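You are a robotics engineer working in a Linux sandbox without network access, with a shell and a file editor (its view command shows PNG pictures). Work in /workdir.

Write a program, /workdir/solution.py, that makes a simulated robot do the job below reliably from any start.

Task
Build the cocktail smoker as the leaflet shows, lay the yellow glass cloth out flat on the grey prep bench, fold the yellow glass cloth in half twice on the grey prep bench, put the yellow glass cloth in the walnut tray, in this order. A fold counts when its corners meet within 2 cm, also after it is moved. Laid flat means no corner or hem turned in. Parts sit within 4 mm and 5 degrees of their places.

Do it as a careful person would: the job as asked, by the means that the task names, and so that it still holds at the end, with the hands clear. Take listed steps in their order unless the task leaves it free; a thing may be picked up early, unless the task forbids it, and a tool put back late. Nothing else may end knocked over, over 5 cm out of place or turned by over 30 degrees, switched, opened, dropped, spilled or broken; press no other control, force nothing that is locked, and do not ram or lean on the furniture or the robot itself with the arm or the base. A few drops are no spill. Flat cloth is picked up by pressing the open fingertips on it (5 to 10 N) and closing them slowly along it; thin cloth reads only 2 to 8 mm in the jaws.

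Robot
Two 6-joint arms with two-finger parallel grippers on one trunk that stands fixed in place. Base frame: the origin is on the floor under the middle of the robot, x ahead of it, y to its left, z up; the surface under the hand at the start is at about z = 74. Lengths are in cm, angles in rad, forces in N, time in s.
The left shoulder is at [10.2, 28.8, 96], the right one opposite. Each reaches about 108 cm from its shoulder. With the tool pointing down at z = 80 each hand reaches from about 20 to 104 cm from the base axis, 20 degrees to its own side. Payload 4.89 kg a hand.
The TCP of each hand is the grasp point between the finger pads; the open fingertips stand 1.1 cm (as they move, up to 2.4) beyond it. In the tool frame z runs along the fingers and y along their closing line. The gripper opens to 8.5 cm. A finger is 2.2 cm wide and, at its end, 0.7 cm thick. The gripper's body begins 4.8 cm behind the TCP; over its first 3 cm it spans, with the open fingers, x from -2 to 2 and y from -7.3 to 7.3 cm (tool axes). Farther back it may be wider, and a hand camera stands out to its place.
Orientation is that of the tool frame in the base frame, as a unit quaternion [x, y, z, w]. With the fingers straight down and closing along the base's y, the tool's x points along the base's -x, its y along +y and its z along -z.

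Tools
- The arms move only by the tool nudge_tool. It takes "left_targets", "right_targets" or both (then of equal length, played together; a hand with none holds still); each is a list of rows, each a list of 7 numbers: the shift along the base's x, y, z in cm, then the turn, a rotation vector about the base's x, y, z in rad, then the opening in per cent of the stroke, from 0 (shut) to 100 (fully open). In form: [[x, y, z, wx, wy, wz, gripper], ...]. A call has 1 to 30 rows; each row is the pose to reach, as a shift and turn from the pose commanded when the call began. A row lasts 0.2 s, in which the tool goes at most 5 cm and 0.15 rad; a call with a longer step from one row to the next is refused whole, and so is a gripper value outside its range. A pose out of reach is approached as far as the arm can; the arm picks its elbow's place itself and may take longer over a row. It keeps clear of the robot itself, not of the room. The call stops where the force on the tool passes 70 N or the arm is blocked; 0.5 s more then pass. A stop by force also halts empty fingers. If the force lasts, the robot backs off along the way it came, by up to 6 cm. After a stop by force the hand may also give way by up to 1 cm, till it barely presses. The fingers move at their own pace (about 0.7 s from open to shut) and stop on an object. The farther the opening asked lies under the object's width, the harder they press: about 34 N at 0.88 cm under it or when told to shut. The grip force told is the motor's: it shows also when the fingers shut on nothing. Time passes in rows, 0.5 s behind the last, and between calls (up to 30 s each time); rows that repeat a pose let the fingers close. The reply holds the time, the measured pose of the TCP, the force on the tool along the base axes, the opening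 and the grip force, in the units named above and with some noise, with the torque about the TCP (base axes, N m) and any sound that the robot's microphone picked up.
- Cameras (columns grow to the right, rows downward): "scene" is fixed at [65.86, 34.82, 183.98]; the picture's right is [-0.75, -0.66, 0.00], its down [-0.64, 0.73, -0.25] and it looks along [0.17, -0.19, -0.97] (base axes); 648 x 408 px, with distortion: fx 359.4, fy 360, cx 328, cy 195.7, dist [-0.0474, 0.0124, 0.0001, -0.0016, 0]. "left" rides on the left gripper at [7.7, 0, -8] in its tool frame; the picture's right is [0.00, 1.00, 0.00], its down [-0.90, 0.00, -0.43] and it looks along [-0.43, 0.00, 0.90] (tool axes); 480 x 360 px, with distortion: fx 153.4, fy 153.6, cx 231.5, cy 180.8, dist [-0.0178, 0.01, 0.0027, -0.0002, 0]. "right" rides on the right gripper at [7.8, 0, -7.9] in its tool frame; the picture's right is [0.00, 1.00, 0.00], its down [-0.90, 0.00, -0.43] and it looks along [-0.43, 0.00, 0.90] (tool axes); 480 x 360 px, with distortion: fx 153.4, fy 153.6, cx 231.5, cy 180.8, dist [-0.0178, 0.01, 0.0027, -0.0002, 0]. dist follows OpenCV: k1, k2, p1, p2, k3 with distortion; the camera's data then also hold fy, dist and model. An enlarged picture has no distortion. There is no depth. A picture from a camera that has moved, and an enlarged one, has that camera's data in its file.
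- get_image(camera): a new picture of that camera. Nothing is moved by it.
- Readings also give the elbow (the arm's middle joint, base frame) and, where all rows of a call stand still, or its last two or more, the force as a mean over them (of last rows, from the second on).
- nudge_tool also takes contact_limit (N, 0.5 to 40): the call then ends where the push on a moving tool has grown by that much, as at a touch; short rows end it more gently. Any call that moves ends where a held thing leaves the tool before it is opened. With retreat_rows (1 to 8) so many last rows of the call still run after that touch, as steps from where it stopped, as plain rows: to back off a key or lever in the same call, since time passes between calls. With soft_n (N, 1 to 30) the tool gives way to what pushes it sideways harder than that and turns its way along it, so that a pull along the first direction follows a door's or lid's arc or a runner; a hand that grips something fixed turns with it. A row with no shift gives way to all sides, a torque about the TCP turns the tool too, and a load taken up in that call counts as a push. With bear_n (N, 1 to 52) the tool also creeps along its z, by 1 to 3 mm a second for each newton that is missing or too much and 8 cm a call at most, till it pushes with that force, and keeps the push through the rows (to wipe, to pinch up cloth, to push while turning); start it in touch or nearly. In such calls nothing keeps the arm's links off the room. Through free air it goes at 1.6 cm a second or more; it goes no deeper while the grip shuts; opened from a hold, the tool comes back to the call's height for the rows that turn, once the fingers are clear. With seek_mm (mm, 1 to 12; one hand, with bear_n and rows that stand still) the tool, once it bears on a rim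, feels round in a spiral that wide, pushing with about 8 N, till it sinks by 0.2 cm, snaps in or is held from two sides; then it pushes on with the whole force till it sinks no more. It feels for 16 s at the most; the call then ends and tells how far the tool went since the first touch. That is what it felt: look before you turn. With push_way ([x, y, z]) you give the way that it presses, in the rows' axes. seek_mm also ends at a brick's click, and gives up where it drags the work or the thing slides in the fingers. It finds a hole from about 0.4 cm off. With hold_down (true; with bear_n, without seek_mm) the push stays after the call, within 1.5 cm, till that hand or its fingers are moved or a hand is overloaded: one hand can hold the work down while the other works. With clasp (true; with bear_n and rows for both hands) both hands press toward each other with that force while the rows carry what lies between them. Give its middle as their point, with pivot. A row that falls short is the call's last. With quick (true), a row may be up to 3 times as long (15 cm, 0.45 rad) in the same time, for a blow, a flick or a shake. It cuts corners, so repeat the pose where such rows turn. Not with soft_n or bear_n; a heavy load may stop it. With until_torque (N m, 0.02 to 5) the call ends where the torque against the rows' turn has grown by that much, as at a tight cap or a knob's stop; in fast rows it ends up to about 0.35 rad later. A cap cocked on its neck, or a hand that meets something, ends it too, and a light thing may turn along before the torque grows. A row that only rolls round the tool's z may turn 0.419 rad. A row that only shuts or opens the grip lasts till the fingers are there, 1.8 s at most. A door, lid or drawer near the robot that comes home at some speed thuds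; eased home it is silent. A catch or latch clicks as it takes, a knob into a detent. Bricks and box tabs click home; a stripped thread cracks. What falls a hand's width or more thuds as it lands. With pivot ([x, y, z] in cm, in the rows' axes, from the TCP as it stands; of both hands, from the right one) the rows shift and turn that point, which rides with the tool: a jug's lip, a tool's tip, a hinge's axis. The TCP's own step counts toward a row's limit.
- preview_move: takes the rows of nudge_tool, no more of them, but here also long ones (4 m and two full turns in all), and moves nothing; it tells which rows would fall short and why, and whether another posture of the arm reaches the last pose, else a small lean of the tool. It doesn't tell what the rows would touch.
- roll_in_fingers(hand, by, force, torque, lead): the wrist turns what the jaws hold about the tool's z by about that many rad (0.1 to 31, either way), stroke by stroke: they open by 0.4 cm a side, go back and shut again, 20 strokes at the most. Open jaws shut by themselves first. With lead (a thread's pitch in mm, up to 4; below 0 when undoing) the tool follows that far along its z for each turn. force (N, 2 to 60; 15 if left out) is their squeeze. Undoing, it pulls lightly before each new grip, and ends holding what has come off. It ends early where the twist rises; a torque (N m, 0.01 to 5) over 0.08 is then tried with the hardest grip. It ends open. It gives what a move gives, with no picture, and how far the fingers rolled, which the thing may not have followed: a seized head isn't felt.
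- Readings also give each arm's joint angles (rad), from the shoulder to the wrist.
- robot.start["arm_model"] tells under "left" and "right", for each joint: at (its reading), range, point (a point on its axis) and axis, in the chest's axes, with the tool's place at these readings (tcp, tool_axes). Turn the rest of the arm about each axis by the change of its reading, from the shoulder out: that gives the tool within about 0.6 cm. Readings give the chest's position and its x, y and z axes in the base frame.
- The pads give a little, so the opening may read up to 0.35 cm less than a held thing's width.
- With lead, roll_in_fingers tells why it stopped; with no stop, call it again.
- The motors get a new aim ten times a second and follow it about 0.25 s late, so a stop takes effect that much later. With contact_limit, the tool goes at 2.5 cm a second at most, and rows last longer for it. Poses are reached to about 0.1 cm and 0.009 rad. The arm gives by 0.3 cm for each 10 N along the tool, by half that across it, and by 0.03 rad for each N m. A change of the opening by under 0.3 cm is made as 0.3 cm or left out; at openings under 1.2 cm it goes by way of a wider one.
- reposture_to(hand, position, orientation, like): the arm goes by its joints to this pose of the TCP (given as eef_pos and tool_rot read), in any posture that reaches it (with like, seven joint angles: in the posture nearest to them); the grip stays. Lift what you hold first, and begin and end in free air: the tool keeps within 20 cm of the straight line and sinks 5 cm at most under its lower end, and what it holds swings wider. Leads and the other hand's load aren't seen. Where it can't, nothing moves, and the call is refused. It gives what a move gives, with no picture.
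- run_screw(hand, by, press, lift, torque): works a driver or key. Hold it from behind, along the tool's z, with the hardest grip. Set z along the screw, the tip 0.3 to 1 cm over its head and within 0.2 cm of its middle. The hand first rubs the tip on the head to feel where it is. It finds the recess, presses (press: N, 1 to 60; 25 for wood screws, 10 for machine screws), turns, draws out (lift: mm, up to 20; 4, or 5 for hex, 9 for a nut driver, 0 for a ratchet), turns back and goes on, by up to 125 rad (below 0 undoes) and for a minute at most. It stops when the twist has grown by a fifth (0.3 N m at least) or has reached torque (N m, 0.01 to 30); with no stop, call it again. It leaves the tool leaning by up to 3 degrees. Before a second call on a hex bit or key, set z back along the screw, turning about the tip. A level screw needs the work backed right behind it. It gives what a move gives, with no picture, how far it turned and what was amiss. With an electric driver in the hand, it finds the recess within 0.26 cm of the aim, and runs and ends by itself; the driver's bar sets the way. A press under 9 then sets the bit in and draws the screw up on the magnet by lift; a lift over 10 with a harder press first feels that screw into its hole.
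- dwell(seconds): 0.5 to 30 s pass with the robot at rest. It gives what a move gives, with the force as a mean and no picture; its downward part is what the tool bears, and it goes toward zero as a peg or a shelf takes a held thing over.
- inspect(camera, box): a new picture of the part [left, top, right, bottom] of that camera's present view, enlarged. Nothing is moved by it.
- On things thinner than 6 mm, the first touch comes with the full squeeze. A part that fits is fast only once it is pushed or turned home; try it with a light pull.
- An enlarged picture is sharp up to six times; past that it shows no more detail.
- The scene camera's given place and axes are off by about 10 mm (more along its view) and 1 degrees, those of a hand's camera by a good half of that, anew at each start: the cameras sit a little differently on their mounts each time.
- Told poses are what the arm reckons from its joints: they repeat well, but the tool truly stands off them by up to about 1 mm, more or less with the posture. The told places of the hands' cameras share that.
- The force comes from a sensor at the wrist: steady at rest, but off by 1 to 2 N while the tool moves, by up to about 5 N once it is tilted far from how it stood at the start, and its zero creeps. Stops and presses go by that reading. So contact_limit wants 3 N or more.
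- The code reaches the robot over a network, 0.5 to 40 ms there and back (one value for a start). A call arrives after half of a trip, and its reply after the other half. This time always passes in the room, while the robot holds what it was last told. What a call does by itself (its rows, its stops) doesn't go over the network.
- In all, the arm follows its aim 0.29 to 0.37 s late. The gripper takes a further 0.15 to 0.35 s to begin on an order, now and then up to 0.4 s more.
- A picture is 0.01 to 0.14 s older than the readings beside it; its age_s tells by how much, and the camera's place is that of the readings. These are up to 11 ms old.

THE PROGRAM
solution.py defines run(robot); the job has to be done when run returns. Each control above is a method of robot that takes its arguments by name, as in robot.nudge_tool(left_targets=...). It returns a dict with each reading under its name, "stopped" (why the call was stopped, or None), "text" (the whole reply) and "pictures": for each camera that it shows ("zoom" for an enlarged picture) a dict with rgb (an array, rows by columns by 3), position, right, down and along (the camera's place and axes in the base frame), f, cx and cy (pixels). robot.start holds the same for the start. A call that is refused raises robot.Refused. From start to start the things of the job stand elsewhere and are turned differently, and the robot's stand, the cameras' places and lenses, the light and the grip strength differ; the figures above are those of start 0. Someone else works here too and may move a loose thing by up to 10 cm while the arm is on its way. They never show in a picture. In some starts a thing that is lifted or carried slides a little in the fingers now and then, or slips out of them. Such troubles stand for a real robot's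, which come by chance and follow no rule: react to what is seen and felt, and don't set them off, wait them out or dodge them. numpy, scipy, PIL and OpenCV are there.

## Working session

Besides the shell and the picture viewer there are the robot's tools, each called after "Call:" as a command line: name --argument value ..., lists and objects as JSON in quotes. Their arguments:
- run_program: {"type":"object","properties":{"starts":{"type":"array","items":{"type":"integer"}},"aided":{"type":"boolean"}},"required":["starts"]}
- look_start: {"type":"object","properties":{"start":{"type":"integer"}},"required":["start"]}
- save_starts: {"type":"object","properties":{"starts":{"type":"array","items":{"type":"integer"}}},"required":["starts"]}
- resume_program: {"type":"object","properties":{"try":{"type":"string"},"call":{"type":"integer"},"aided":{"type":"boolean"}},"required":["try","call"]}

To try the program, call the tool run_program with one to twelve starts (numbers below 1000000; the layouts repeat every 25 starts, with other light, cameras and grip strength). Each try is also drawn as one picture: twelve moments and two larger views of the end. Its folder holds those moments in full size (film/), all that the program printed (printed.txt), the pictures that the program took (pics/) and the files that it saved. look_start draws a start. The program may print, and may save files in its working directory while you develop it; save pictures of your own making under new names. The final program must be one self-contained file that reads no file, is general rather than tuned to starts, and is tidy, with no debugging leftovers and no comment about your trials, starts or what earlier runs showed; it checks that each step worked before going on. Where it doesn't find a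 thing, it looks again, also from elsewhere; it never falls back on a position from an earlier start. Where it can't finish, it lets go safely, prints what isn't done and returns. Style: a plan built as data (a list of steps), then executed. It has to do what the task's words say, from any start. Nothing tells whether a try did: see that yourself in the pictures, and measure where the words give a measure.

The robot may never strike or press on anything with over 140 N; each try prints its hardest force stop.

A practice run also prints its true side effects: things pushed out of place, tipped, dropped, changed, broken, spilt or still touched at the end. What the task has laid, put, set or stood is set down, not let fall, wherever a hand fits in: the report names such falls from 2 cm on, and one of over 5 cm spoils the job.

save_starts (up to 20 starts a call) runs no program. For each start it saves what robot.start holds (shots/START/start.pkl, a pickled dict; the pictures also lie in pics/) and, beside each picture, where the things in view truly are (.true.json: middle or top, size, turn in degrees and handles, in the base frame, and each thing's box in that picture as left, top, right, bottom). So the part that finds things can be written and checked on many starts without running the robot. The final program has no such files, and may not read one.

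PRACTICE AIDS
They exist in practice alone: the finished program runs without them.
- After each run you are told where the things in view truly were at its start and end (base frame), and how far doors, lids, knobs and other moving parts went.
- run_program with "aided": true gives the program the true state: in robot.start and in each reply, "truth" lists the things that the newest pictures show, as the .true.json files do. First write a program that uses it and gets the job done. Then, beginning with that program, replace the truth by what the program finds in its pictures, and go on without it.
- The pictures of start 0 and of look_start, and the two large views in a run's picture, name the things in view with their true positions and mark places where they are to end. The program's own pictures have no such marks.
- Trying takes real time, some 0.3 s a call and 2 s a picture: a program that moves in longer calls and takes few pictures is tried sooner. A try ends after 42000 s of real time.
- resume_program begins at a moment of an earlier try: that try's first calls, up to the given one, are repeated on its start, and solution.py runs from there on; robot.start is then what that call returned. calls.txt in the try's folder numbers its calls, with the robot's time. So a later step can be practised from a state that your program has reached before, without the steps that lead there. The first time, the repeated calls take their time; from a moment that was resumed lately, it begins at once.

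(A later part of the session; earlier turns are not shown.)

```bash
cd /workdir; wc -l src/*.py dev/*.py; cat src/g_cloth.py
```

```text
    75 src/a_base.py
    80 src/b_picture.py
   226 src/c_parts.py
   181 src/d_arms.py
   250 src/e_smoker.py
   161 src/f_view.py
   420 src/g_cloth.py
    23 dev/caps.py
    65 dev/cl.py
     3 dev/data.py
    46 dev/dbg.py
    46 dev/dbg2.py
    21 dev/e1.py
    25 dev/e10.py
    20 dev/e11.py
    23 dev/e12.py
    34 dev/e13.py
    23 dev/e2.py
    20 dev/e3.py
    12 dev/e4.py
    16 dev/e5.py
    22 dev/e6.py
    12 dev/e7.py
    23 dev/e8.py
    32 dev/e9.py
    22 dev/ik.py
    15 dev/lay.py
   101 dev/lib.py
    15 dev/mont.py
    13 dev/r1.py
    18 dev/r10.py
     7 dev/r11.py
    27 dev/r12.py
    20 dev/r13.py
    17 dev/r2.py
    17 dev/r3.py
    50 dev/r4.py
     7 dev/r5.py
    16 dev/r6.py
    57 dev/r7.py
    61 dev/r8.py
    52 dev/r9.py
    39 dev/s1.py
    26 dev/s2.py
     8 dev/t1.py
    16 dev/t10.py
     6 dev/t11.py
    33 dev/t12.py
    11 dev/t13.py
    21 dev/t14.py
    16 dev/t15.py
    13 dev/t16.py
     6 dev/t17.py
    13 dev/t18.py
    30 dev/t2.py
    18 dev/t3.py
    18 dev/t4.py
    12 dev/t5.py
    16 dev/t6.py
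    16 dev/t7.py
     9 dev/t8.py
    11 dev/t9.py
    24 dev/tv.py
     5 dev/tz.py
    12 dev/v.py
  2753 total

# ---------------------------------------------------------------- handling the cloth

TIP = finger_length(0.5)
SIDE = {LEFT: 1, RIGHT: -1}
PARKED = {LEFT: Aim(vec(62, 42, 104)), RIGHT: Aim(vec(58, -36, 104))}
PINCH_OPENING, FACE_OPENING, FACE_PITCH, FACE_INSET = 4.4, 6.5, 1.1, 2.2
HEM_OVERHANG, CORNER_OVERHANG, FLOP = 2.6, 3.6, 0.8
PACKET = CLOTH / 2
# How far behind its end, and how high, the held hem goes while the flat cloth is laid down
LAYING_WAY = ((30, 33.3), (28.8, 24.5), (23.8, 20.3), (15, 13.3), (6.3, 5.8), (0, 0.8))
# How far beyond the bench's edge, how high and how rolled the hands go while they draw the cloth over that edge
DRAWING_WAY = ((3, 41, 0.2), (-6, 41, 0), (-6, 6, 0), (4, 3, -0.3), (24, 1.7, -0.45))


class Rumpled(Exception):
    """The cloth has slipped from a hand or lost its shape."""


def touching(hand, tip, yaw, lean=(0.0, 0.0, 0.0), level_jaws=False):
    """The aim that has the shut fingertips at tip."""
    aim = Aim(tip, yaw, lean)
    return within_reach(hand, aim.moved(-TIP * aim.axes[:, 2]), TIP, 1.2, level_jaws)


def pitched(hand, tip, toward, pitch):
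    """The aim for a grip on the cloth's faces, with the fingers pitched toward a bearing."""
    return touching(hand, tip, toward - SIDE[hand] * np.pi / 2, -pitch * heading(toward + np.pi / 2))


def reaches(hand, tip, yaw=0.0, level_jaws=False):
    try:
        return norm(touching(hand, tip, yaw, level_jaws=level_jaws).lean) <= 0.7
    except Trouble:
        return False


@dataclass(frozen=True)
class Bar:
    """The line between the fingertips of both hands, with its bearing from the right hand to the left. The left and
    the right hand are each twisted against that bearing, splayed with the wrist outward and rolled with it ahead."""
    middle: np.ndarray
    bearing: float
    length: float
    twist: np.ndarray
    splay: np.ndarray
    roll: np.ndarray

    @property
    def ahead(self):
        return heading(self.bearing + np.pi / 2)

    def tip(self, hand):
        return self.middle + SIDE[hand] * self.length / 2 * heading(self.bearing)

    def aims(self):
        aims = {}
        for hand, twist, splay, roll in zip(HANDS, self.twist, self.splay, self.roll):
            upright = Aim(self.tip(hand), self.bearing + twist)
            axes = turn(-roll * heading(self.bearing)) @ turn(SIDE[hand] * splay * self.ahead) @ upright.axes
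            aim = Aim.of(upright.tcp, axes, upright.yaw)
            aims[hand] = touching(hand, aim.tcp, aim.yaw, aim.lean)
        return aims

    def moved(self, shift):
        return replace(self, middle=self.middle + shift)

    def at(self, middle, roll):
        return replace(self, middle=middle, roll=np.full(2, roll))

    def drawn_in(self):
        """The bar, brought as much nearer to the robot as the hands need."""
        for shift in np.arange(0, 20, 0.5):
            bar = self.moved(vec(-shift, 0, 0))
            if all(reaches(hand, bar.tip(hand)) for hand in HANDS):
                break
        return bar

    def toward(self, other, steps):
        """The bars on the way to another."""
        return [replace(other, **{key: (1 - share) * getattr(self, key) + share * getattr(other, key)
                                  for key in ("middle", "bearing", "length", "splay", "roll")})
                for share in np.arange(1, steps + 1) / steps]


@dataclass(frozen=True)
class Fold:
    """A fold across a piece so long and wide. Before it, fingertips that far ahead of the piece's middle
    spin the piece by an angle and draw it to the bench's edge. The hands that take it there are splayed so."""
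    size: np.ndarray
    lead: float
    spin: float
    splay: np.ndarray


FIRST_FOLD = Fold(CLOTH, 14, 0, vec(-0.1, 0.1))
SECOND_FOLD = Fold(vec(CLOTH[1], CLOTH[0] / 2), 0, -np.pi / 2, vec(0.1, 0.15))


class Cloth:
    """Lays the cloth flat, folds it and puts it away."""

    def __init__(self, arms):
        self.arms = arms
        self.edge = self.room = self.stack = self.place = self.view = None

    # Seeing

    def park(self, hand):
        self.arms.grip[hand] = STROKE
        self.arms.travel(hand, PARKED[hand])

    def view_from(self, hand, x, y, z=BENCH + 0.2):
        """The map of a level that the hand's camera gives from high above a place."""
        self.arms.grip[hand] = STROKE
        self.arms.travel(hand, within_reach(hand, Aim(vec(x, y, BENCH + 30))))
        return TopView(self.arms.zoom(hand, (70, 0, 400, 250)).mounted(self.arms.mount[hand]), z)

    def look(self, x=78):
        """The cloth's outline, seen from above where it was last and else from elsewhere."""
        self.park(RIGHT)
        last = self.view.outline.box.middle[1] if self.view else 8
        for place in ((x, np.clip(last, 2, 30)), (78, -5), (78, 25), (78, 45)):
            view = self.view_from(LEFT, *place)
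            if view.outline:
                self.view = view
                return view.outline
        raise Trouble("the cloth wasn't found")

    def choose_place(self, stack):
        """Finds where there is room for the flat cloth, between the tray and the smoker."""
        y = self.look().box.middle[1]
        self.edge, low, high = TopView(self.arms.overview(LEFT)).free_strip(y)
        self.stack, self.room = stack, vec(low, min(high, stack[1] - SLATE_RADIUS) if stack[1] > y else high)
        self.place = Box(vec(self.edge + CLOTH[0] / 2 + 2.5, self.free_y(10, CLOTH[1] / 2 + 3.5), BENCH), 0, CLOTH)

    def free_y(self, wish, margin):
        """The y nearest to a wish that keeps a margin to the things on both sides, as far as there is room."""
        spare = max(0, np.ptp(self.room) / 2 - margin)
        return np.clip(wish, self.room.mean() - spare, self.room.mean() + spare)

    def find_tray(self):
        for place in ((76, -28), (82, -10), (78, -48)):
            tray = self.view_from(RIGHT, *place, TRAY_SEEN_AT).tray(self.edge)
            if tray:
                return tray
        raise Trouble("the tray wasn't found")

    # Gripping and dragging

    def hover(self, hand, aim, opening):
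        self.arms.grip[hand] = opening
        self.arms.travel(hand, within_reach(hand, aim.moved(6 * UP), TIP, spare=0.3))

    def holds(self, hand):
        return self.arms.grip[hand] == 0 and self.arms.opening[hand] > 0.1

    def carry(self, way, pace=2.0, **options):
        """Moves the hands, which hold the cloth, through bars or {hand: aim}."""
        way = [goal.aims() if isinstance(goal, Bar) else goal for goal in way]
        self.arms.follow(way, pace=pace, **options)
        if not all(self.holds(hand) for hand in way[0]):
            raise Rumpled

    def let_go(self, shifts, opening):
        """Opens the jaws, draws each hand off the cloth by its shift and raises it."""
        arms = self.arms
        arms.play({hand: [(arms.aim[hand], opening)] * 4 for hand in shifts})
        arms.follow([{hand: within_reach(hand, arms.aim[hand].moved(shift + height * UP), TIP, 0.3)
                      for hand, shift in shifts.items()} for height in (1.5, 8)], pace=1.5)
        for hand in sorted(shifts, reverse=True):
            arms.move(hand, within_reach(hand, arms.aim[hand].raised_to(CLEAR_HEIGHT), TIP, 0.3))

    def put_down(self):
        """Clears the empty hands away and trails what is still held out on the bench."""
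        arms = self.arms
        holder = next((hand for hand in HANDS if self.holds(hand)), None)
        for hand in HANDS:
            if hand != holder:
                self.let_go({hand: -3 * arms.aim[hand].axes[:, 2]}, 3)
                self.park(hand)
        if holder:
            end = self.place.middle + vec(-12, 0, 1)
            arms.move(holder, within_reach(holder, arms.aim[holder].raised_to(BENCH + 30), TIP, 0.3),
                      *(touching(holder, end + vec(ahead, 0, height), 0) for ahead, height in ((14, 40), (18, 24), (0, 0))), pace=3)
            self.let_go({holder: np.zeros(3)}, 3)

    def drag(self, hand, aim, opening, way, force):
        """Sets the fingertips on the cloth at an aim and drags it through a way of (shift, spin)."""
        arms = self.arms
        self.park(LEFT if hand == RIGHT else RIGHT)
        self.hover(hand, aim, opening)
        arms.move(hand, aim.moved(1.5 * UP))
        arms.feel(hand, aim.moved(-UP), 0.5, 3)
        first = arms.aim[hand]
        aims = [first] * 2
        for shift, spin in way:
            last, goal = aims[-1], replace(first.moved(shift), yaw=first.yaw + spin)
            count = 1 + int(max(norm(goal.tcp - last.tcp) / 0.8, abs(goal.yaw - last.yaw) / 0.1))
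            aims += [last.toward(goal, (i + 1) / count) for i in range(count)]
        arms.press({hand: aims}, force, [opening] * len(aims))
        arms.move(hand, within_reach(hand, arms.aim[hand].moved(6 * UP), TIP, 0.3))

    def slide(self, point, shift):
        """Drags one point of the cloth by a shut fingertip, with the hand's camera turned away from the smoker."""
        ends = [at_height(point, BENCH), at_height(point + shift, BENCH)]
        hand = min(HANDS, key=lambda hand: max(norm(end - ARM_BASE[hand]) for end in ends))
        yaw = np.clip(bearing(self.stack - point), -1.6, 1.6) if norm(level(self.stack - point)) < 22 else 0
        lean = max((touching(hand, end, yaw).lean for end in ends), key=norm)
        self.drag(hand, touching(hand, ends[0], yaw, lean), 0, [(shift, 0)], 3)

    def shove(self, box, middle, spin, lead):
        """Moves the whole piece by two open fingertips; it is spun where it has room on all sides."""
        way = [(middle - box.middle, spin)]
        if abs(spin) > 0.3:
            radius = norm(box.size) / 2 + 1
            pivot = vec(self.edge + radius, self.free_y(box.middle[1], radius), BENCH) - box.middle
            way = [(pivot, 0), (pivot, spin)] + way
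        point = box.middle - lead * box.axes[0]
        way = [(shift + (turn(angle * UP) - np.eye(3)) @ (point - box.middle), angle) for shift, angle in way]
        yaw = wrap(box.bearing + (0 if lead else np.pi / 2) + spin / 2, np.pi) - spin / 2
        self.drag(LEFT, Aim(at_height(point, BENCH + finger_length(STROKE)), yaw), STROKE, way, 4)

    def inspect_piece(self, size, slack):
        """The outline of the cloth, which has to be a rectangle of this size."""
        outline = self.look(self.edge + 10)
        if np.abs(outline.box.size - size).max() > slack:
            raise Rumpled
        return outline

    def bring_to_edge(self, size, turned, overhang, y, spin, lead=0):
        """Shoves the piece, which has to be spun by about that angle, till it lies so turned and juts over the edge."""
        outline = self.view.outline
        for _ in range(4):
            box = outline.box
            spin += wrap(turned - box.bearing - spin, np.pi)
            goal = vec(self.edge - overhang + Box(0, turned, box.size).corners[:, 0].max(), y, BENCH)
            if abs(spin) < 0.07 and abs(goal[0] - box.middle[0] + 0.2) < 0.7 and abs(y - box.middle[1]) < 2.5:
                return outline
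            self.shove(box, goal, spin, lead)
            outline, spin = self.inspect_piece(size, size[0] / 6), 0
        raise Rumpled

    def take_by_faces(self, aims, overhang):
        """Takes what juts over the bench's edge: the lower finger rises under it, then stays while the jaws shut.
        Where a hand gets nothing, both withdraw. Tells whether the cloth is held."""
        arms = self.arms

        def opened(opening, back=0.0, height=0.0):
            return {hand: aim.moved(opening / 2 * aim.axes[:, 1] * np.sign(aim.axes[2, 1]) + vec(-back, 0, height)
                                    + (TIP - finger_length(opening)) * aim.axes[:, 2]) for hand, aim in aims.items()}

        outside = [opened(FACE_OPENING, overhang + 1.5, height) for height in (7, -3.2)]
        for hand, aim in outside[0].items():
            arms.grip[hand] = FACE_OPENING
            arms.travel(hand, replace(aim.moved(14 * UP), lean=0.3 * aim.lean))
        arms.follow(outside, pace=3, rest=0)
        if not arms.follow([opened(FACE_OPENING, 0, -3.2), opened(FACE_OPENING)], pace=1.2):
            openings = [*np.arange(FACE_OPENING, 1.1, -0.6), 0, 0, 0, 0]
            arms.play({hand: [(opened(opening)[hand], opening) for opening in openings] for hand in aims})
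        if all(self.holds(hand) for hand in aims):
            return True
        arms.jaws(2, *aims)
        arms.follow([opened(2, overhang + 1.5, height) for height in (0, 8)])
        return False

    # Laying flat

    def take_corner(self, hand, corners):
        """Pinches the first corner within reach, along the hem that leads from it to the other hand."""
        arms = self.arms
        for corner in corners:
            hem, yaw = corner.inward - SIDE[hand] * np.pi / 4, wrap(corner.inward + SIDE[hand] * np.pi / 4)
            tip = at_height(corner.point + (PINCH_OPENING / 2 + 0.2) * heading(hem) + 1.5 * heading(yaw), BENCH)
            yaw = yaw if abs(yaw) < 2.3 else wrap(yaw, np.pi)
            if reaches(hand, tip, yaw, level_jaws=True):
                break
        else:
            raise Rumpled
        shy = 0.5 * (norm(level(self.stack - tip)) < 19) * np.sign(heading(yaw) @ (tip - self.stack))
        aim = touching(hand, tip, yaw, shy * heading(yaw + np.pi / 2), level_jaws=True)
        self.hover(hand, aim, PINCH_OPENING)
        arms.move(hand, *(aim.moved((height + 1.1 * np.sin(norm(aim.lean))) * UP) for height in (1.5, 0.2)), pace=2.5)
        openings = [PINCH_OPENING, *np.arange(PINCH_OPENING, 1.2, -1.1), 1.2, 0]
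        arms.press({hand: [arms.aim[hand]] * len(openings)}, 7, openings)
        self.carry([{hand: aim.moved(3 * UP)}])

    def take_two_corners(self):
        """Takes one corner, and then with the other hand one that trails from it."""
        arms, x, y = self.arms, self.edge + 15, self.place.middle[1] - 6
        self.park(LEFT)
        self.take_corner(RIGHT, self.view.corners)
        self.carry([{RIGHT: aim} for aim in (arms.aim[RIGHT].moved(5 * UP), Aim(vec(x, y - 13, BENCH + 33)),
                                             within_reach(RIGHT, Aim(vec(x + 7, y - 24, BENCH + 18), 0, vec(0.3, 0, 0))))], 3)
        held = arms.aim[RIGHT].tcp
        view = self.view_from(LEFT, x + 3, y + 8)
        corners = [c for c in view.corners if c.point[1] > held[1] + 13]
        self.take_corner(LEFT, sorted(corners, key=lambda c: c.flaw + 0.2 * abs(norm(c.point - held) - 35)))

    def spread(self):
        """Takes two corners, stretches the hem between them and lays the cloth down from it."""
        arms = self.arms
        self.take_two_corners()
        bar = Bar(vec(self.edge + 15, self.place.middle[1] - 6, BENCH + 30), np.pi / 2, 17,
                  np.full(2, -np.pi / 2), vec(0.3, 0.3), vec(0, 0))
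        self.carry([bar], pace=3)
        self.carry([replace(bar, length=44)], pace=0.35, contact_limit=3.5)
        bar = replace(bar, length=norm(arms.aim[LEFT].point(TIP * UP) - arms.aim[RIGHT].point(TIP * UP)) - 1.5)
        if 20 < bar.length < CLOTH[1]:
            self.draw_over_edge(replace(bar, splay=FIRST_FOLD.splay))
            return
        end = Bar(self.place.middle + vec(0, CLOTH[1] / 2 - 1.5, 0), 0, bar.length + 0.5, bar.twist, vec(0, 0), vec(0, -0.55))
        way = [end.moved(vec(0, -behind, height)).drawn_in() for behind, height in LAYING_WAY]
        self.carry([bar, *bar.toward(replace(way[0], length=bar.length), 10)], pace=2.5)
        self.carry(way[1:], pace=1.5)
        # Opening while they bear down and part, the jaws draw their pleats out
        openings = vec(0, 0, 1.2, 2.3, 3.4, 4.5, 5.4)
        arms.press({hand: [arms.aim[hand].moved(vec(0.37 * SIDE[hand] * opening, 0, 0)) for opening in openings]
                    for hand in HANDS}, 4, openings)
        self.let_go({hand: -3 * arms.aim[hand].axes[:, 2] for hand in HANDS}, openings[-1])

    def draw_over_edge(self, bar):
        """Hangs the cloth, held by a short hem, before the bench and draws it up over the edge, which strokes it flat."""
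        y = self.free_y(5, CLOTH[1] / 2 + 2)
        way = [bar.at(vec(self.edge + ahead, y, BENCH + height), roll) for ahead, height, roll in DRAWING_WAY]
        self.carry([bar.at(vec(self.edge + 5, y, BENCH + 20), 0.5), *way], pace=3)
        self.let_go({hand: vec(1, 0, 0) for hand in HANDS}, 2.5)
        aim = Aim(vec(self.edge + 20, y, BENCH + finger_length(STROKE)))
        self.drag(LEFT, aim, STROKE, [(vec(15, 0, 0), 0)], 4)

    def turn_over(self):
        self.draw_over_edge(self.take_near_end(FIRST_FOLD)[1])
        return self.look()

    def lay_flat(self):
        """Spreads the cloth and turns it over till it is a whole rectangle."""
        for _ in range(10):
            outline = self.look()
            if outline.misfit < 1 and outline.area > 0.97 * CLOTH.prod():
                return
            try:
                if outline.area > 0.8 * CLOTH.prod():
                    self.turn_over()
                    self.turn_over()
                else:
                    self.spread()
            except Rumpled:
                self.put_down()
        raise Trouble("the cloth doesn't lie flat")

    # Folding

    def take_near_end(self, fold):
        """Brings the piece's near end over the edge and takes it at both sides; gives its box and the hands' bar."""
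        for spin in (fold.spin, 0, 0):
            box = self.bring_to_edge(fold.size, 0, HEM_OVERHANG, self.free_y(5, fold.size[1] / 2 + 2), spin, fold.lead).box
            bar = Bar(vec(self.edge - 0.1, box.corners[1:3, 1].mean(), BENCH + 0.1), np.pi / 2,
                      box.size[1] - 2 * FACE_INSET, vec(-np.pi, 0), fold.splay, np.full(2, FACE_PITCH))
            if self.take_by_faces(bar.aims(), HEM_OVERHANG):
                self.carry([bar.at(bar.middle + 2.5 * UP, 1.0)])
                return box, bar
            self.look(self.edge + 10)
        raise Rumpled

    def fold(self, fold):
        """Lifts the near end, which draws the far one within reach, and turns it over onto that."""
        box, bar = self.take_near_end(fold)
        half = fold.size[0] / 2
        depth = bar.middle[0] - box.corners[1:3, 0].mean()
        radius = half - depth
        crease = vec(self.edge + 23.4 - half, bar.middle[1], BENCH)
        self.carry([bar.at(crease + radius * vec(ahead, 0, 0.95), roll) for ahead, roll in ((-0.48, 0.45), (-0.33, 0))], 1.8)
        view = TopView(self.arms.close_up(LEFT, crease + vec(half, 0, 0), 20))
        far = [view.corner_near(crease + vec(half, side * fold.size[1] / 2, 0), vec(1, side, 0)) for side in (1, -1)]
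        if far[0] is None or far[1] is None:
            raise Rumpled
        across = unit(far[0] - far[1])
        onward = np.cross(across, UP)
        end = at_height((far[0] + far[1]) / 2 - (depth + FLOP) * onward, BENCH)
        bar = replace(bar, bearing=bearing(across) + box.bearing)
        self.carry([bar.at(end + radius * (0.56 * UP - 0.5 * onward), -0.3), bar.at(end + 1.7 * UP, -0.45)], pace=1.5)
        self.let_go({hand: onward for hand in HANDS}, 2.5)
        self.inspect_piece(vec(fold.size[1], half), 1.8)

    # Putting away

    def take_open_corner(self):
        """Turns the packet's four loose corners over the edge and takes them; gives the tips' place."""
        slant = bearing(PACKET)
        for spin in (-np.pi / 2 - slant, 0, 0):
            outline = self.bring_to_edge(PACKET, -slant, CORNER_OVERHANG, self.free_y(0, 14), spin)
            corner = min(outline.box.corners, key=lambda corner: corner[0])
            tip = vec(self.edge - 0.1, corner[1], BENCH + 0.1)
            self.park(LEFT)
            if self.take_by_faces({RIGHT: pitched(RIGHT, tip, 0, FACE_PITCH)}, CORNER_OVERHANG):
                return tip
            self.look(self.edge + 10)
        raise Rumpled

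    def put_away(self):
        """Lifts the packet by its loose corners and trails it along its diagonal into the tray."""
        arms, hang = self.arms, norm(PACKET) - CORNER_OVERHANG
        tray = self.find_tray()
        tip = self.take_open_corner()
        self.carry([{RIGHT: pitched(RIGHT, tip + vec(ahead, 0, height), 0, pitch)}
                    for ahead, height, pitch in ((0, 3, 1), (5, 12, 0.5), (12, hang + 7, 0))])
        self.carry([{RIGHT: pitched(RIGHT, tray.middle + vec(6, -6, hang + 7), 0, 0)}], pace=2.5)
        tray = TopView(arms.plain(RIGHT), TRAY_SEEN_AT).tray(self.edge) or tray
        toward = tray.bearing + bearing(PACKET)
        end = tray.middle + (norm(PACKET) / 2 - hang) * heading(toward) + 0.6 * UP
        way = [{RIGHT: pitched(RIGHT, end + behind * heading(toward) + height * UP, toward, pitch)}
               for behind, height, pitch in ((hang + 7, hang + 6, 0), (hang + 7, hang + 2.5, 0), (hang - 2, hang - 2, 0),
                                             (hang / 2 - 1, hang / 2 - 0.5, 0.3), (0, 1.5, 0.55))]
        self.carry(way, pace=1.5)
        self.let_go({RIGHT: -heading(toward)}, 2.5)
        outline = self.view_from(RIGHT, *tray.middle[:2], BENCH + 1).outline
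        if not outline or tray.excess(outline.rim).max() > 0:
            raise Trouble("the cloth doesn't lie within the tray")
        if np.abs(outline.box.size - PACKET - 0.5).max() > 2:
            raise Trouble("the cloth in the tray isn't neatly folded")
```

```bash
cd /workdir; cat src/a_base.py src/d_arms.py
```

```text
"""Builds the cocktail smoker, lays the glass cloth flat, folds it twice and puts it in the tray.

Lengths are in cm, angles in rad, forces in N; places are in the robot's base frame.
"""
from dataclasses import dataclass, replace
from functools import cached_property
from typing import Callable

import cv2
import numpy as np
from scipy import ndimage
from scipy.spatial.transform import Rotation

LEFT, RIGHT = HANDS = ("left", "right")
BENCH = 74.0
UP = np.array([0.0, 0.0, 1.0])
ARM_BASE = {LEFT: np.array([6.0, 42.0, 96.0]), RIGHT: np.array([6.0, -42.0, 96.0])}


class Trouble(Exception):
    """A step can't be finished."""


# ---------------------------------------------------------------- geometry

def vec(*values):
    return np.array(values, float)


def norm(v):
    return np.linalg.norm(v, axis=-1)


def unit(v):
    return v / np.maximum(norm(v), 1e-9)[..., None]


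def level(v):
    """The horizontal part of a vector."""
    return vec(v[0], v[1], 0)


def at_height(point, z):
    return vec(point[0], point[1], z)


def heading(angle):
    return vec(np.cos(angle), np.sin(angle), 0)


def bearing(v):
    return np.arctan2(v[1], v[0])


def wrap(angle, period=2 * np.pi):
    return (angle + period / 2) % period - period / 2


def angle_between(a, b):
    return np.arctan2(norm(np.cross(a, b)), a @ b)


def turn(rotation_vector):
    return Rotation.from_rotvec(rotation_vector).as_matrix()


def swing(a, b):
    """The rotation vector of the shortest turn from direction a to direction b."""
    return unit(np.cross(a, b)) * angle_between(a, b)


def leaning(angle, toward):
    """The unit vector that leans from the vertical by an angle toward a bearing."""
    return np.cos(angle) * UP + np.sin(angle) * heading(toward)


# ---------------------------------------------------------------- the arms

STROKE = 8.5
FINGERS_DOWN = np.diag([-1.0, 1.0, -1.0])
CLEAR_HEIGHT = BENCH + 20


def finger_length(opening):
    """How far the fingertips stand beyond the TCP."""
    return 2.4 - 1.3 * ((opening - 0.5) / 8) ** 2


@dataclass(frozen=True)
class Aim:
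    """A pose of the tool: fingers down, turned by yaw, then leaned by a horizontal rotation vector."""
    tcp: np.ndarray
    yaw: float = 0.0
    lean: np.ndarray = (0.0, 0.0, 0.0)

    @staticmethod
    def of(tcp, axes, yaw_near=0.0):
        lean = swing(-UP, axes[:, 2])
        yaw = bearing(-turn(-lean) @ axes[:, 0])
        return Aim(tcp, yaw_near + wrap(yaw - yaw_near), lean)

    @cached_property
    def axes(self):
        return turn(self.lean) @ turn(self.yaw * UP) @ FINGERS_DOWN

    def point(self, local):
        return self.tcp + local @ self.axes.T

    def moved(self, shift):
        return replace(self, tcp=self.tcp + shift)

    def raised_to(self, z):
        return self.moved(max(0, z - self.tcp[2]) * UP)

    def toward(self, other, share):
        mix = [(1 - share) * np.asarray(a) + share * np.asarray(b)
               for a, b in ((self.tcp, other.tcp), (self.yaw, other.yaw), (self.lean, other.lean))]
        return Aim(*mix)


def spare_reach(hand, aim):
    """How much farther the arm could stretch, or its wrist sink toward the bench, with the tool at this aim."""
    wrist = aim.point(vec(0, 0, -24.2)) - ARM_BASE[hand]
    outward = heading(bearing(wrist) + np.arcsin(min(1, 13.4 / norm(wrist[:2]))) * (1 if hand == LEFT else -1))
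    wrist = wrist - 10 * unit(np.cross(aim.axes[:, 2], np.cross(UP, outward)))
    stretch = 81.7 - np.hypot(wrist @ outward, wrist[2])
    x, _, z = ARM_BASE[hand] + wrist
    return min(stretch, max(z - (BENCH + 10), 47 - x))


def within_reach(hand, aim, pivot=0.0, spare=1.0, level_jaws=False):
    """The aim, leaned outward about a point on the tool's axis as little as the arm needs;
    with level_jaws only about the jaws' closing line."""
    pivot = vec(0, 0, pivot)
    outward = np.cross(-UP, unit(level(aim.tcp - ARM_BASE[hand])))
    if level_jaws:
        outward = aim.axes[:, 1] * np.sign(aim.axes[:, 1] @ outward)
    for angle in np.arange(0, 0.8 if level_jaws else 1.2, 0.02):
        axes = turn(angle * outward) @ aim.axes
        leaned = Aim.of(aim.point(pivot) - axes @ pivot, axes, aim.yaw)
        if spare_reach(hand, leaned) > spare:
            return leaned
    raise Trouble(f"the {hand} hand can't reach {np.round(aim.tcp)}")


class Arms:
    """The robot's two hands and their cameras."""

    def __init__(self, robot):
        self.robot = robot
        self.aim, self.opening, self.force = {}, {}, {}
        self.read(robot.start)
        self.grip = dict(self.opening)
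        self.mount = {hand: np.zeros(6) for hand in HANDS}
        self.cameras = {}
        for hand in HANDS:
            picture, aim = self.plain(hand), self.aim[hand]
            self.cameras[hand] = replace(picture, eye=(picture.eye - aim.tcp) @ aim.axes, axes=aim.axes.T @ picture.axes)

    def read(self, reply):
        for hand, sign in zip(HANDS, (1, -1)):
            joints = reply[f"{hand}_joint angles"]
            axes = Rotation.from_quat(reply[f"{hand}_tool_rot"]).as_matrix()
            self.aim[hand] = Aim.of(vec(*reply[f"{hand}_eef_pos"]), axes, sign * (joints[6] - joints[0]))
            self.opening[hand] = reply[f"{hand}_opening"]
            self.force[hand] = vec(*reply.get(f"{hand}_mean force", reply[f"{hand}_contact_force"]))

    def play(self, rows, **options):
        """Plays rows (aim, opening) for each hand named; tells why they were stopped, if they were."""
        for first in range(0, max(map(len, rows.values())), 30):
            targets = {}
            for hand, all_rows in rows.items():
                start = self.aim[hand] if first == 0 else all_rows[first - 1][0]
                targets[f"{hand}_targets"] = [
                    [*map(float, aim.tcp - start.tcp),
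                     *map(float, Rotation.from_matrix(aim.axes @ start.axes.T).as_rotvec()),
                     float(np.clip(100 * opening / STROKE, 0, 100))]
                    for aim, opening in all_rows[first:first + 30]]
                self.grip[hand] = all_rows[first:first + 30][-1][1]
            reply = self.robot.nudge_tool(**targets, **options)
            self.read(reply)
            if reply["stopped"]:
                return reply["stopped"]
        return None

    def follow(self, way, pace=4.0, rest=1, **options):
        """Moves through a list of {hand: aim} at pace cm a row; tells why it was stopped, if it was."""
        last = {hand: self.aim[hand] for hand in way[0]}
        rows = {hand: [] for hand in last}
        for goals in way:
            count = int(np.ceil(max(max(norm(goal.tcp - last[hand].tcp) / pace, 0.01,
                                        np.hypot(goal.yaw - last[hand].yaw, norm(np.subtract(goal.lean, last[hand].lean))) / 0.12)
                                    for hand, goal in goals.items())))
            for hand, goal in goals.items():
                rows[hand] += [(last[hand].toward(goal, (i + 1) / count), self.grip[hand]) for i in range(count)]
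            last = goals
        return self.play({hand: r + r[-1:] * rest for hand, r in rows.items()}, **options)

    def move(self, hand, *aims, **options):
        return self.follow([{hand: aim} for aim in aims], **options)

    def travel(self, hand, aim, height=CLEAR_HEIGHT, pace=4.0):
        """Goes to an aim over everything lower than the TCP at that height."""
        ends = [within_reach(hand, end.raised_to(height), spare=0.3) for end in (self.aim[hand], aim)]
        return self.move(hand, *ends, aim, pace=pace, rest=2)

    def feel(self, hand, aim, pace, force=4.0):
        """Moves toward an aim till something is touched; tells how far short of it the hand is."""
        self.move(hand, aim, pace=pace, rest=0, contact_limit=force)
        return norm(aim.tcp - self.aim[hand].tcp)

    def jaws(self, opening, *hands):
        self.play({hand: [(self.aim[hand], opening)] for hand in hands})

    def press(self, aims, force, openings):
        """Bears down with the fingertips while the hands follow {hand: aims} and the jaws those openings."""
        return self.play({hand: list(zip(way, openings)) for hand, way in aims.items()},
                         bear_n=force, push_way=[0, 0, -1])

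    def plain(self, hand):
        return Picture.of(self.robot.get_image(camera=hand)["pictures"][hand])

    def zoom(self, hand, box):
        return Picture.of(self.robot.inspect(camera=hand, box=[int(x) for x in box])["pictures"]["zoom"])

    def camera(self, hand):
        """The hand's camera as it stands, without a new picture."""
        camera, aim = self.cameras[hand], self.aim[hand]
        return replace(camera, eye=aim.point(camera.eye), axes=aim.axes @ camera.axes).mounted(self.mount[hand])

    def close_up(self, hand, point, radius):
        """An enlarged picture of what lies within radius of a point."""
        camera = self.camera(hand)
        half = camera.f * radius / max(norm(point - camera.eye) - radius / 2, 1)
        size = vec(*camera.rgb.shape[1::-1])
        middle = camera.pixels(point).clip(20, size - 20)
        return self.zoom(hand, [*(middle - half).clip(0), *np.minimum(middle + half, size)]).mounted(self.mount[hand])

    def overview(self, hand):
        """A sharp picture of all that the camera sees above the fingers."""
        height, width = self.cameras[hand].rgb.shape[:2]
        tiles = [self.zoom(hand, vec(column, row, column + 1, row + 1) * np.tile([width, height], 2) / 3)
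                 for row in range(2) for column in range(3)]
        return mosaic(self.plain(hand), tiles).mounted(self.mount[hand])

    def viewpoint(self, hand, point, distance, toward, slant, pitch, roll=0.0):
        """The aim from which the camera sees a point from that distance, looking toward a bearing at a slant
        from the vertical, with the tool pitched and rolled so much; both slant more where reach is short."""
        for more in np.arange(0, 1, 0.05):
            lean = -(pitch + more) * heading(toward + np.pi / 2) + roll * heading(toward)
            eye = point + distance * leaning(slant + more, toward + np.pi)
            aim = Aim(eye - Aim(eye, toward, lean).axes @ self.cameras[hand].eye, toward, lean)
            if spare_reach(hand, aim) > 1:
                return aim
        raise Trouble(f"the {hand} camera can't get near {np.round(point)}")
```

```bash
cd /workdir; cat src/f_view.py
```

```text
# ---------------------------------------------------------------- seeing the cloth and the tray

CLOTH = vec(39.5, 27.3)
TRAY, TRAY_SEEN_AT = vec(31.0, 25.0), BENCH + 2
QUADRANTS = np.array([(1, 1), (-1, 1), (-1, -1), (1, -1)])


@dataclass(frozen=True)
class Box:
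    """A rectangle on the bench; its long side, size[0], runs along its bearing."""
    middle: np.ndarray
    bearing: float
    size: np.ndarray

    @property
    def axes(self):
        return np.array([heading(self.bearing), heading(self.bearing + np.pi / 2)])

    @property
    def corners(self):
        return self.middle + QUADRANTS * self.size / 2 @ self.axes

    def excess(self, points):
        """How far points lie outside the rectangle; below zero inside it."""
        return (np.abs((points - self.middle) @ self.axes.T) - self.size / 2).max(-1)


@dataclass(frozen=True)
class Corner:
    """A corner of an outline, the bearing into the cloth there, and how unlike a hemmed corner it is."""
    point: np.ndarray
    inward: float
    flaw: float


@dataclass(frozen=True)
class Outline:
    """The cloth's outline from above, as evenly spaced points in anticlockwise order."""
    rim: np.ndarray
    SPACING = 0.1

    @staticmethod
    def through(points):
        points = ndimage.gaussian_filter1d(points, 1.0, axis=0, mode="wrap")
        points = np.vstack([points, points[:1]])
        run = np.concatenate([[0], np.cumsum(norm(np.diff(points, axis=0)))])
        steps = np.arange(0, run[-1], Outline.SPACING)
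        outline = Outline(np.column_stack([np.interp(steps, run, values) for values in points.T]))
        return outline if outline.area > 0 else Outline(outline.rim[::-1])

    @cached_property
    def area(self):
        return np.cross(self.rim, np.roll(self.rim, -1, 0))[:, 2].sum() / 2

    @cached_property
    def box(self):
        """The rectangle along which most of the outline runs."""
        steps = np.roll(self.rim, -10, 0) - np.roll(self.rim, 10, 0)
        outward = bearing(steps.T) - np.pi / 2
        angle = np.angle(np.exp(4j * outward).sum()) / 4
        sides = np.round((outward - angle) / (np.pi / 2)) % 4
        normals = [heading(angle + side * np.pi / 2) for side in range(4)]
        reach = vec(*(np.median(self.rim[sides == side] @ normal) for side, normal in enumerate(normals)))
        size = reach[:2] + reach[2:]
        return Box(reach @ normals / 2 + BENCH * UP, wrap(angle + np.pi / 2 * size.argmax(), np.pi), np.sort(size)[::-1])

    @cached_property
    def misfit(self):
        """How far the outline strays from its box at the most, or stays away from a corner of it."""
        return max(np.abs(self.box.excess(self.rim)).max(), norm(self.box.corners[:, None] - self.rim).min(1).max())

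    @cached_property
    def tips(self):
        """The outline's points that reach farthest into the corners of its box."""
        return self.rim[(self.rim @ (QUADRANTS @ self.box.axes).T).argmax(0)]

    def bends(self):
        """For each sharp bend: where its straightened sides meet, their directions, and how crooked they are."""
        count = len(self.rim)
        back, on = (np.roll(self.rim, steps, 0) - self.rim for steps in (25, -25))
        angles = np.arctan2(np.cross(on, back)[:, 2], (on * back).sum(1)) % (2 * np.pi)
        for i in np.flatnonzero((angles == ndimage.minimum_filter1d(angles, 30, mode="wrap")) & (angles < 2.3)):
            runs = [self.rim[(i + sign * np.arange(5, 33)) % count] for sign in (-1, 1)]
            middles = [run.mean(0) for run in runs]
            sides = [unit(np.linspace(-1, 1, len(run)) @ run) for run in runs]
            crooked = max(np.cross(run, side)[:, 2].std() for run, side in zip(runs, sides))
            sine = np.cross(*sides)[2]
            if sine < -0.5:
                yield middles[0] + sides[0] * np.cross(middles[1] - middles[0], sides[1])[2] / sine, sides, crooked


class TopView:
    """A picture redrawn as a map of one level over the bench."""
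    CELL = 0.15
    X, Y = np.arange(48, 112, CELL), np.arange(-70, 70, CELL)

    def __init__(self, picture, z=BENCH + 0.2):
        self.grid = np.dstack([*np.meshgrid(self.X, self.Y, indexing="ij"), np.full((len(self.X), len(self.Y)), z)])
        self.seen = picture.shows(self.grid)
        self.light, self.red, self.yellow = np.moveaxis(sample(picture.shades, picture.pixels(self.grid)), 2, 0)
        self.dye = self.yellow - 1.3 * self.red
        self.dye -= np.percentile(self.dye[self.seen], 45)
        self.cloth = (self.dye > 0.2) & self.seen

    def values(self, shade, points):
        return sample(shade, (points[..., [1, 0]] - vec(self.Y[0], self.X[0])) / self.CELL)

    @cached_property
    def corners(self):
        """The outline's bends, those first that look most like a hemmed corner which lies flat and free."""
        corners, steps = [], np.arange(0.5, 3.6, self.CELL)
        for point, sides, crooked in self.outline.bends() if self.outline else ():
            patch = point + steps[:, None, None] * sides[0] + steps[:, None] * sides[1]
            faded = np.median(self.dye[self.cloth]) - self.values(self.dye, patch).min()
            flaws = (abs(angle_between(*sides) - np.pi / 2) / 0.45, crooked / 0.06,
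                     self.values(self.light, patch).std() / 0.03, faded / 0.25)
            corners.append(Corner(point, bearing(sum(sides)), sum(flaws)))
        return sorted(corners, key=lambda corner: corner.flaw)

    @cached_property
    def outline(self):
        """The outline of the largest yellow patch, if there is one of some size."""
        contours = cv2.findContours(self.cloth.astype(np.uint8), cv2.RETR_EXTERNAL, cv2.CHAIN_APPROX_NONE)[0]
        columns, rows = max(contours, key=cv2.contourArea, default=np.zeros((1, 1, 2), int))[:, 0].T
        outline = Outline.through(at_height(self.grid[0, 0], BENCH) + self.CELL * np.column_stack([rows, columns, 0 * rows]))
        return outline if len(rows) > 200 and outline.area > 60 else None

    def corner_near(self, guess, outward):
        """The outline's point that juts out farthest in a direction, if there is such a one near a guess."""
        rim = self.outline.rim[norm(self.outline.rim - guess) < 5] if self.outline else []
        point = max(rim, key=lambda point: point @ outward, default=None)
        return point if len(rim) and norm(point - guess) < 4.5 else None

    def free_strip(self, y):
        """The bench's near edge, and the span of y round that one in which nothing but the cloth lies."""
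        red, yellow = (shade - np.median(shade[self.seen & ~self.cloth]) for shade in (self.red, self.yellow))
        wooden = (red > 0.07) & (yellow < 2.5 * red) & self.seen
        taken = ndimage.binary_opening(wooden & ~ndimage.binary_dilation(self.cloth, iterations=12), iterations=2)
        band = np.abs(self.Y - y) < 12
        floor = taken[:, band].sum(1) > 0.5 * self.seen[:, band].sum(1)
        edge = self.X[floor & (self.X < 70)].max(initial=55)
        blocked = self.Y[taken[(self.X > edge + 3) & (self.X < edge + CLOTH[0] + 3)].sum(0) > 6]
        return edge, blocked[blocked < y].max(initial=y - 25), blocked[blocked > y].min(initial=y + 25)

    def tray(self, edge):
        """The tray's box, if a walnut patch of its size shows beyond the bench's near edge; the cloth may hide some."""
        step = 2
        walnut = (self.red > 0.15) & (self.red < 0.75) & (self.yellow > 0.25 * self.red) & (self.yellow < self.red + 0.1)
        walnut = np.where(ndimage.binary_dilation(self.cloth, iterations=3), 0.7, walnut & self.seen)
        walnut = (walnut * (self.X > edge + 0.5)[:, None])[::step, ::step].astype(np.float32)
        offsets = np.dstack([*np.mgrid[-80:81, -80:81], np.zeros((161, 161))]) * step * self.CELL
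        fits = []
        for angle in np.radians(np.arange(-90, 90, 3)):
            outside = Box(0, angle, TRAY).excess(offsets)
            on, off = outside < 0, (outside > 0) & (outside < 2)
            response = cv2.filter2D(walnut, -1, on / on.sum() - off / off.sum(), borderType=cv2.BORDER_CONSTANT)
            fits.append((response.max(), angle, self.grid[::step, ::step].reshape(-1, 3)[response.argmax()]))
        likeness, angle, middle = max(fits, key=lambda entry: entry[0])
        return Box(at_height(middle, BENCH), angle, TRAY) if likeness > 0.55 else None
```

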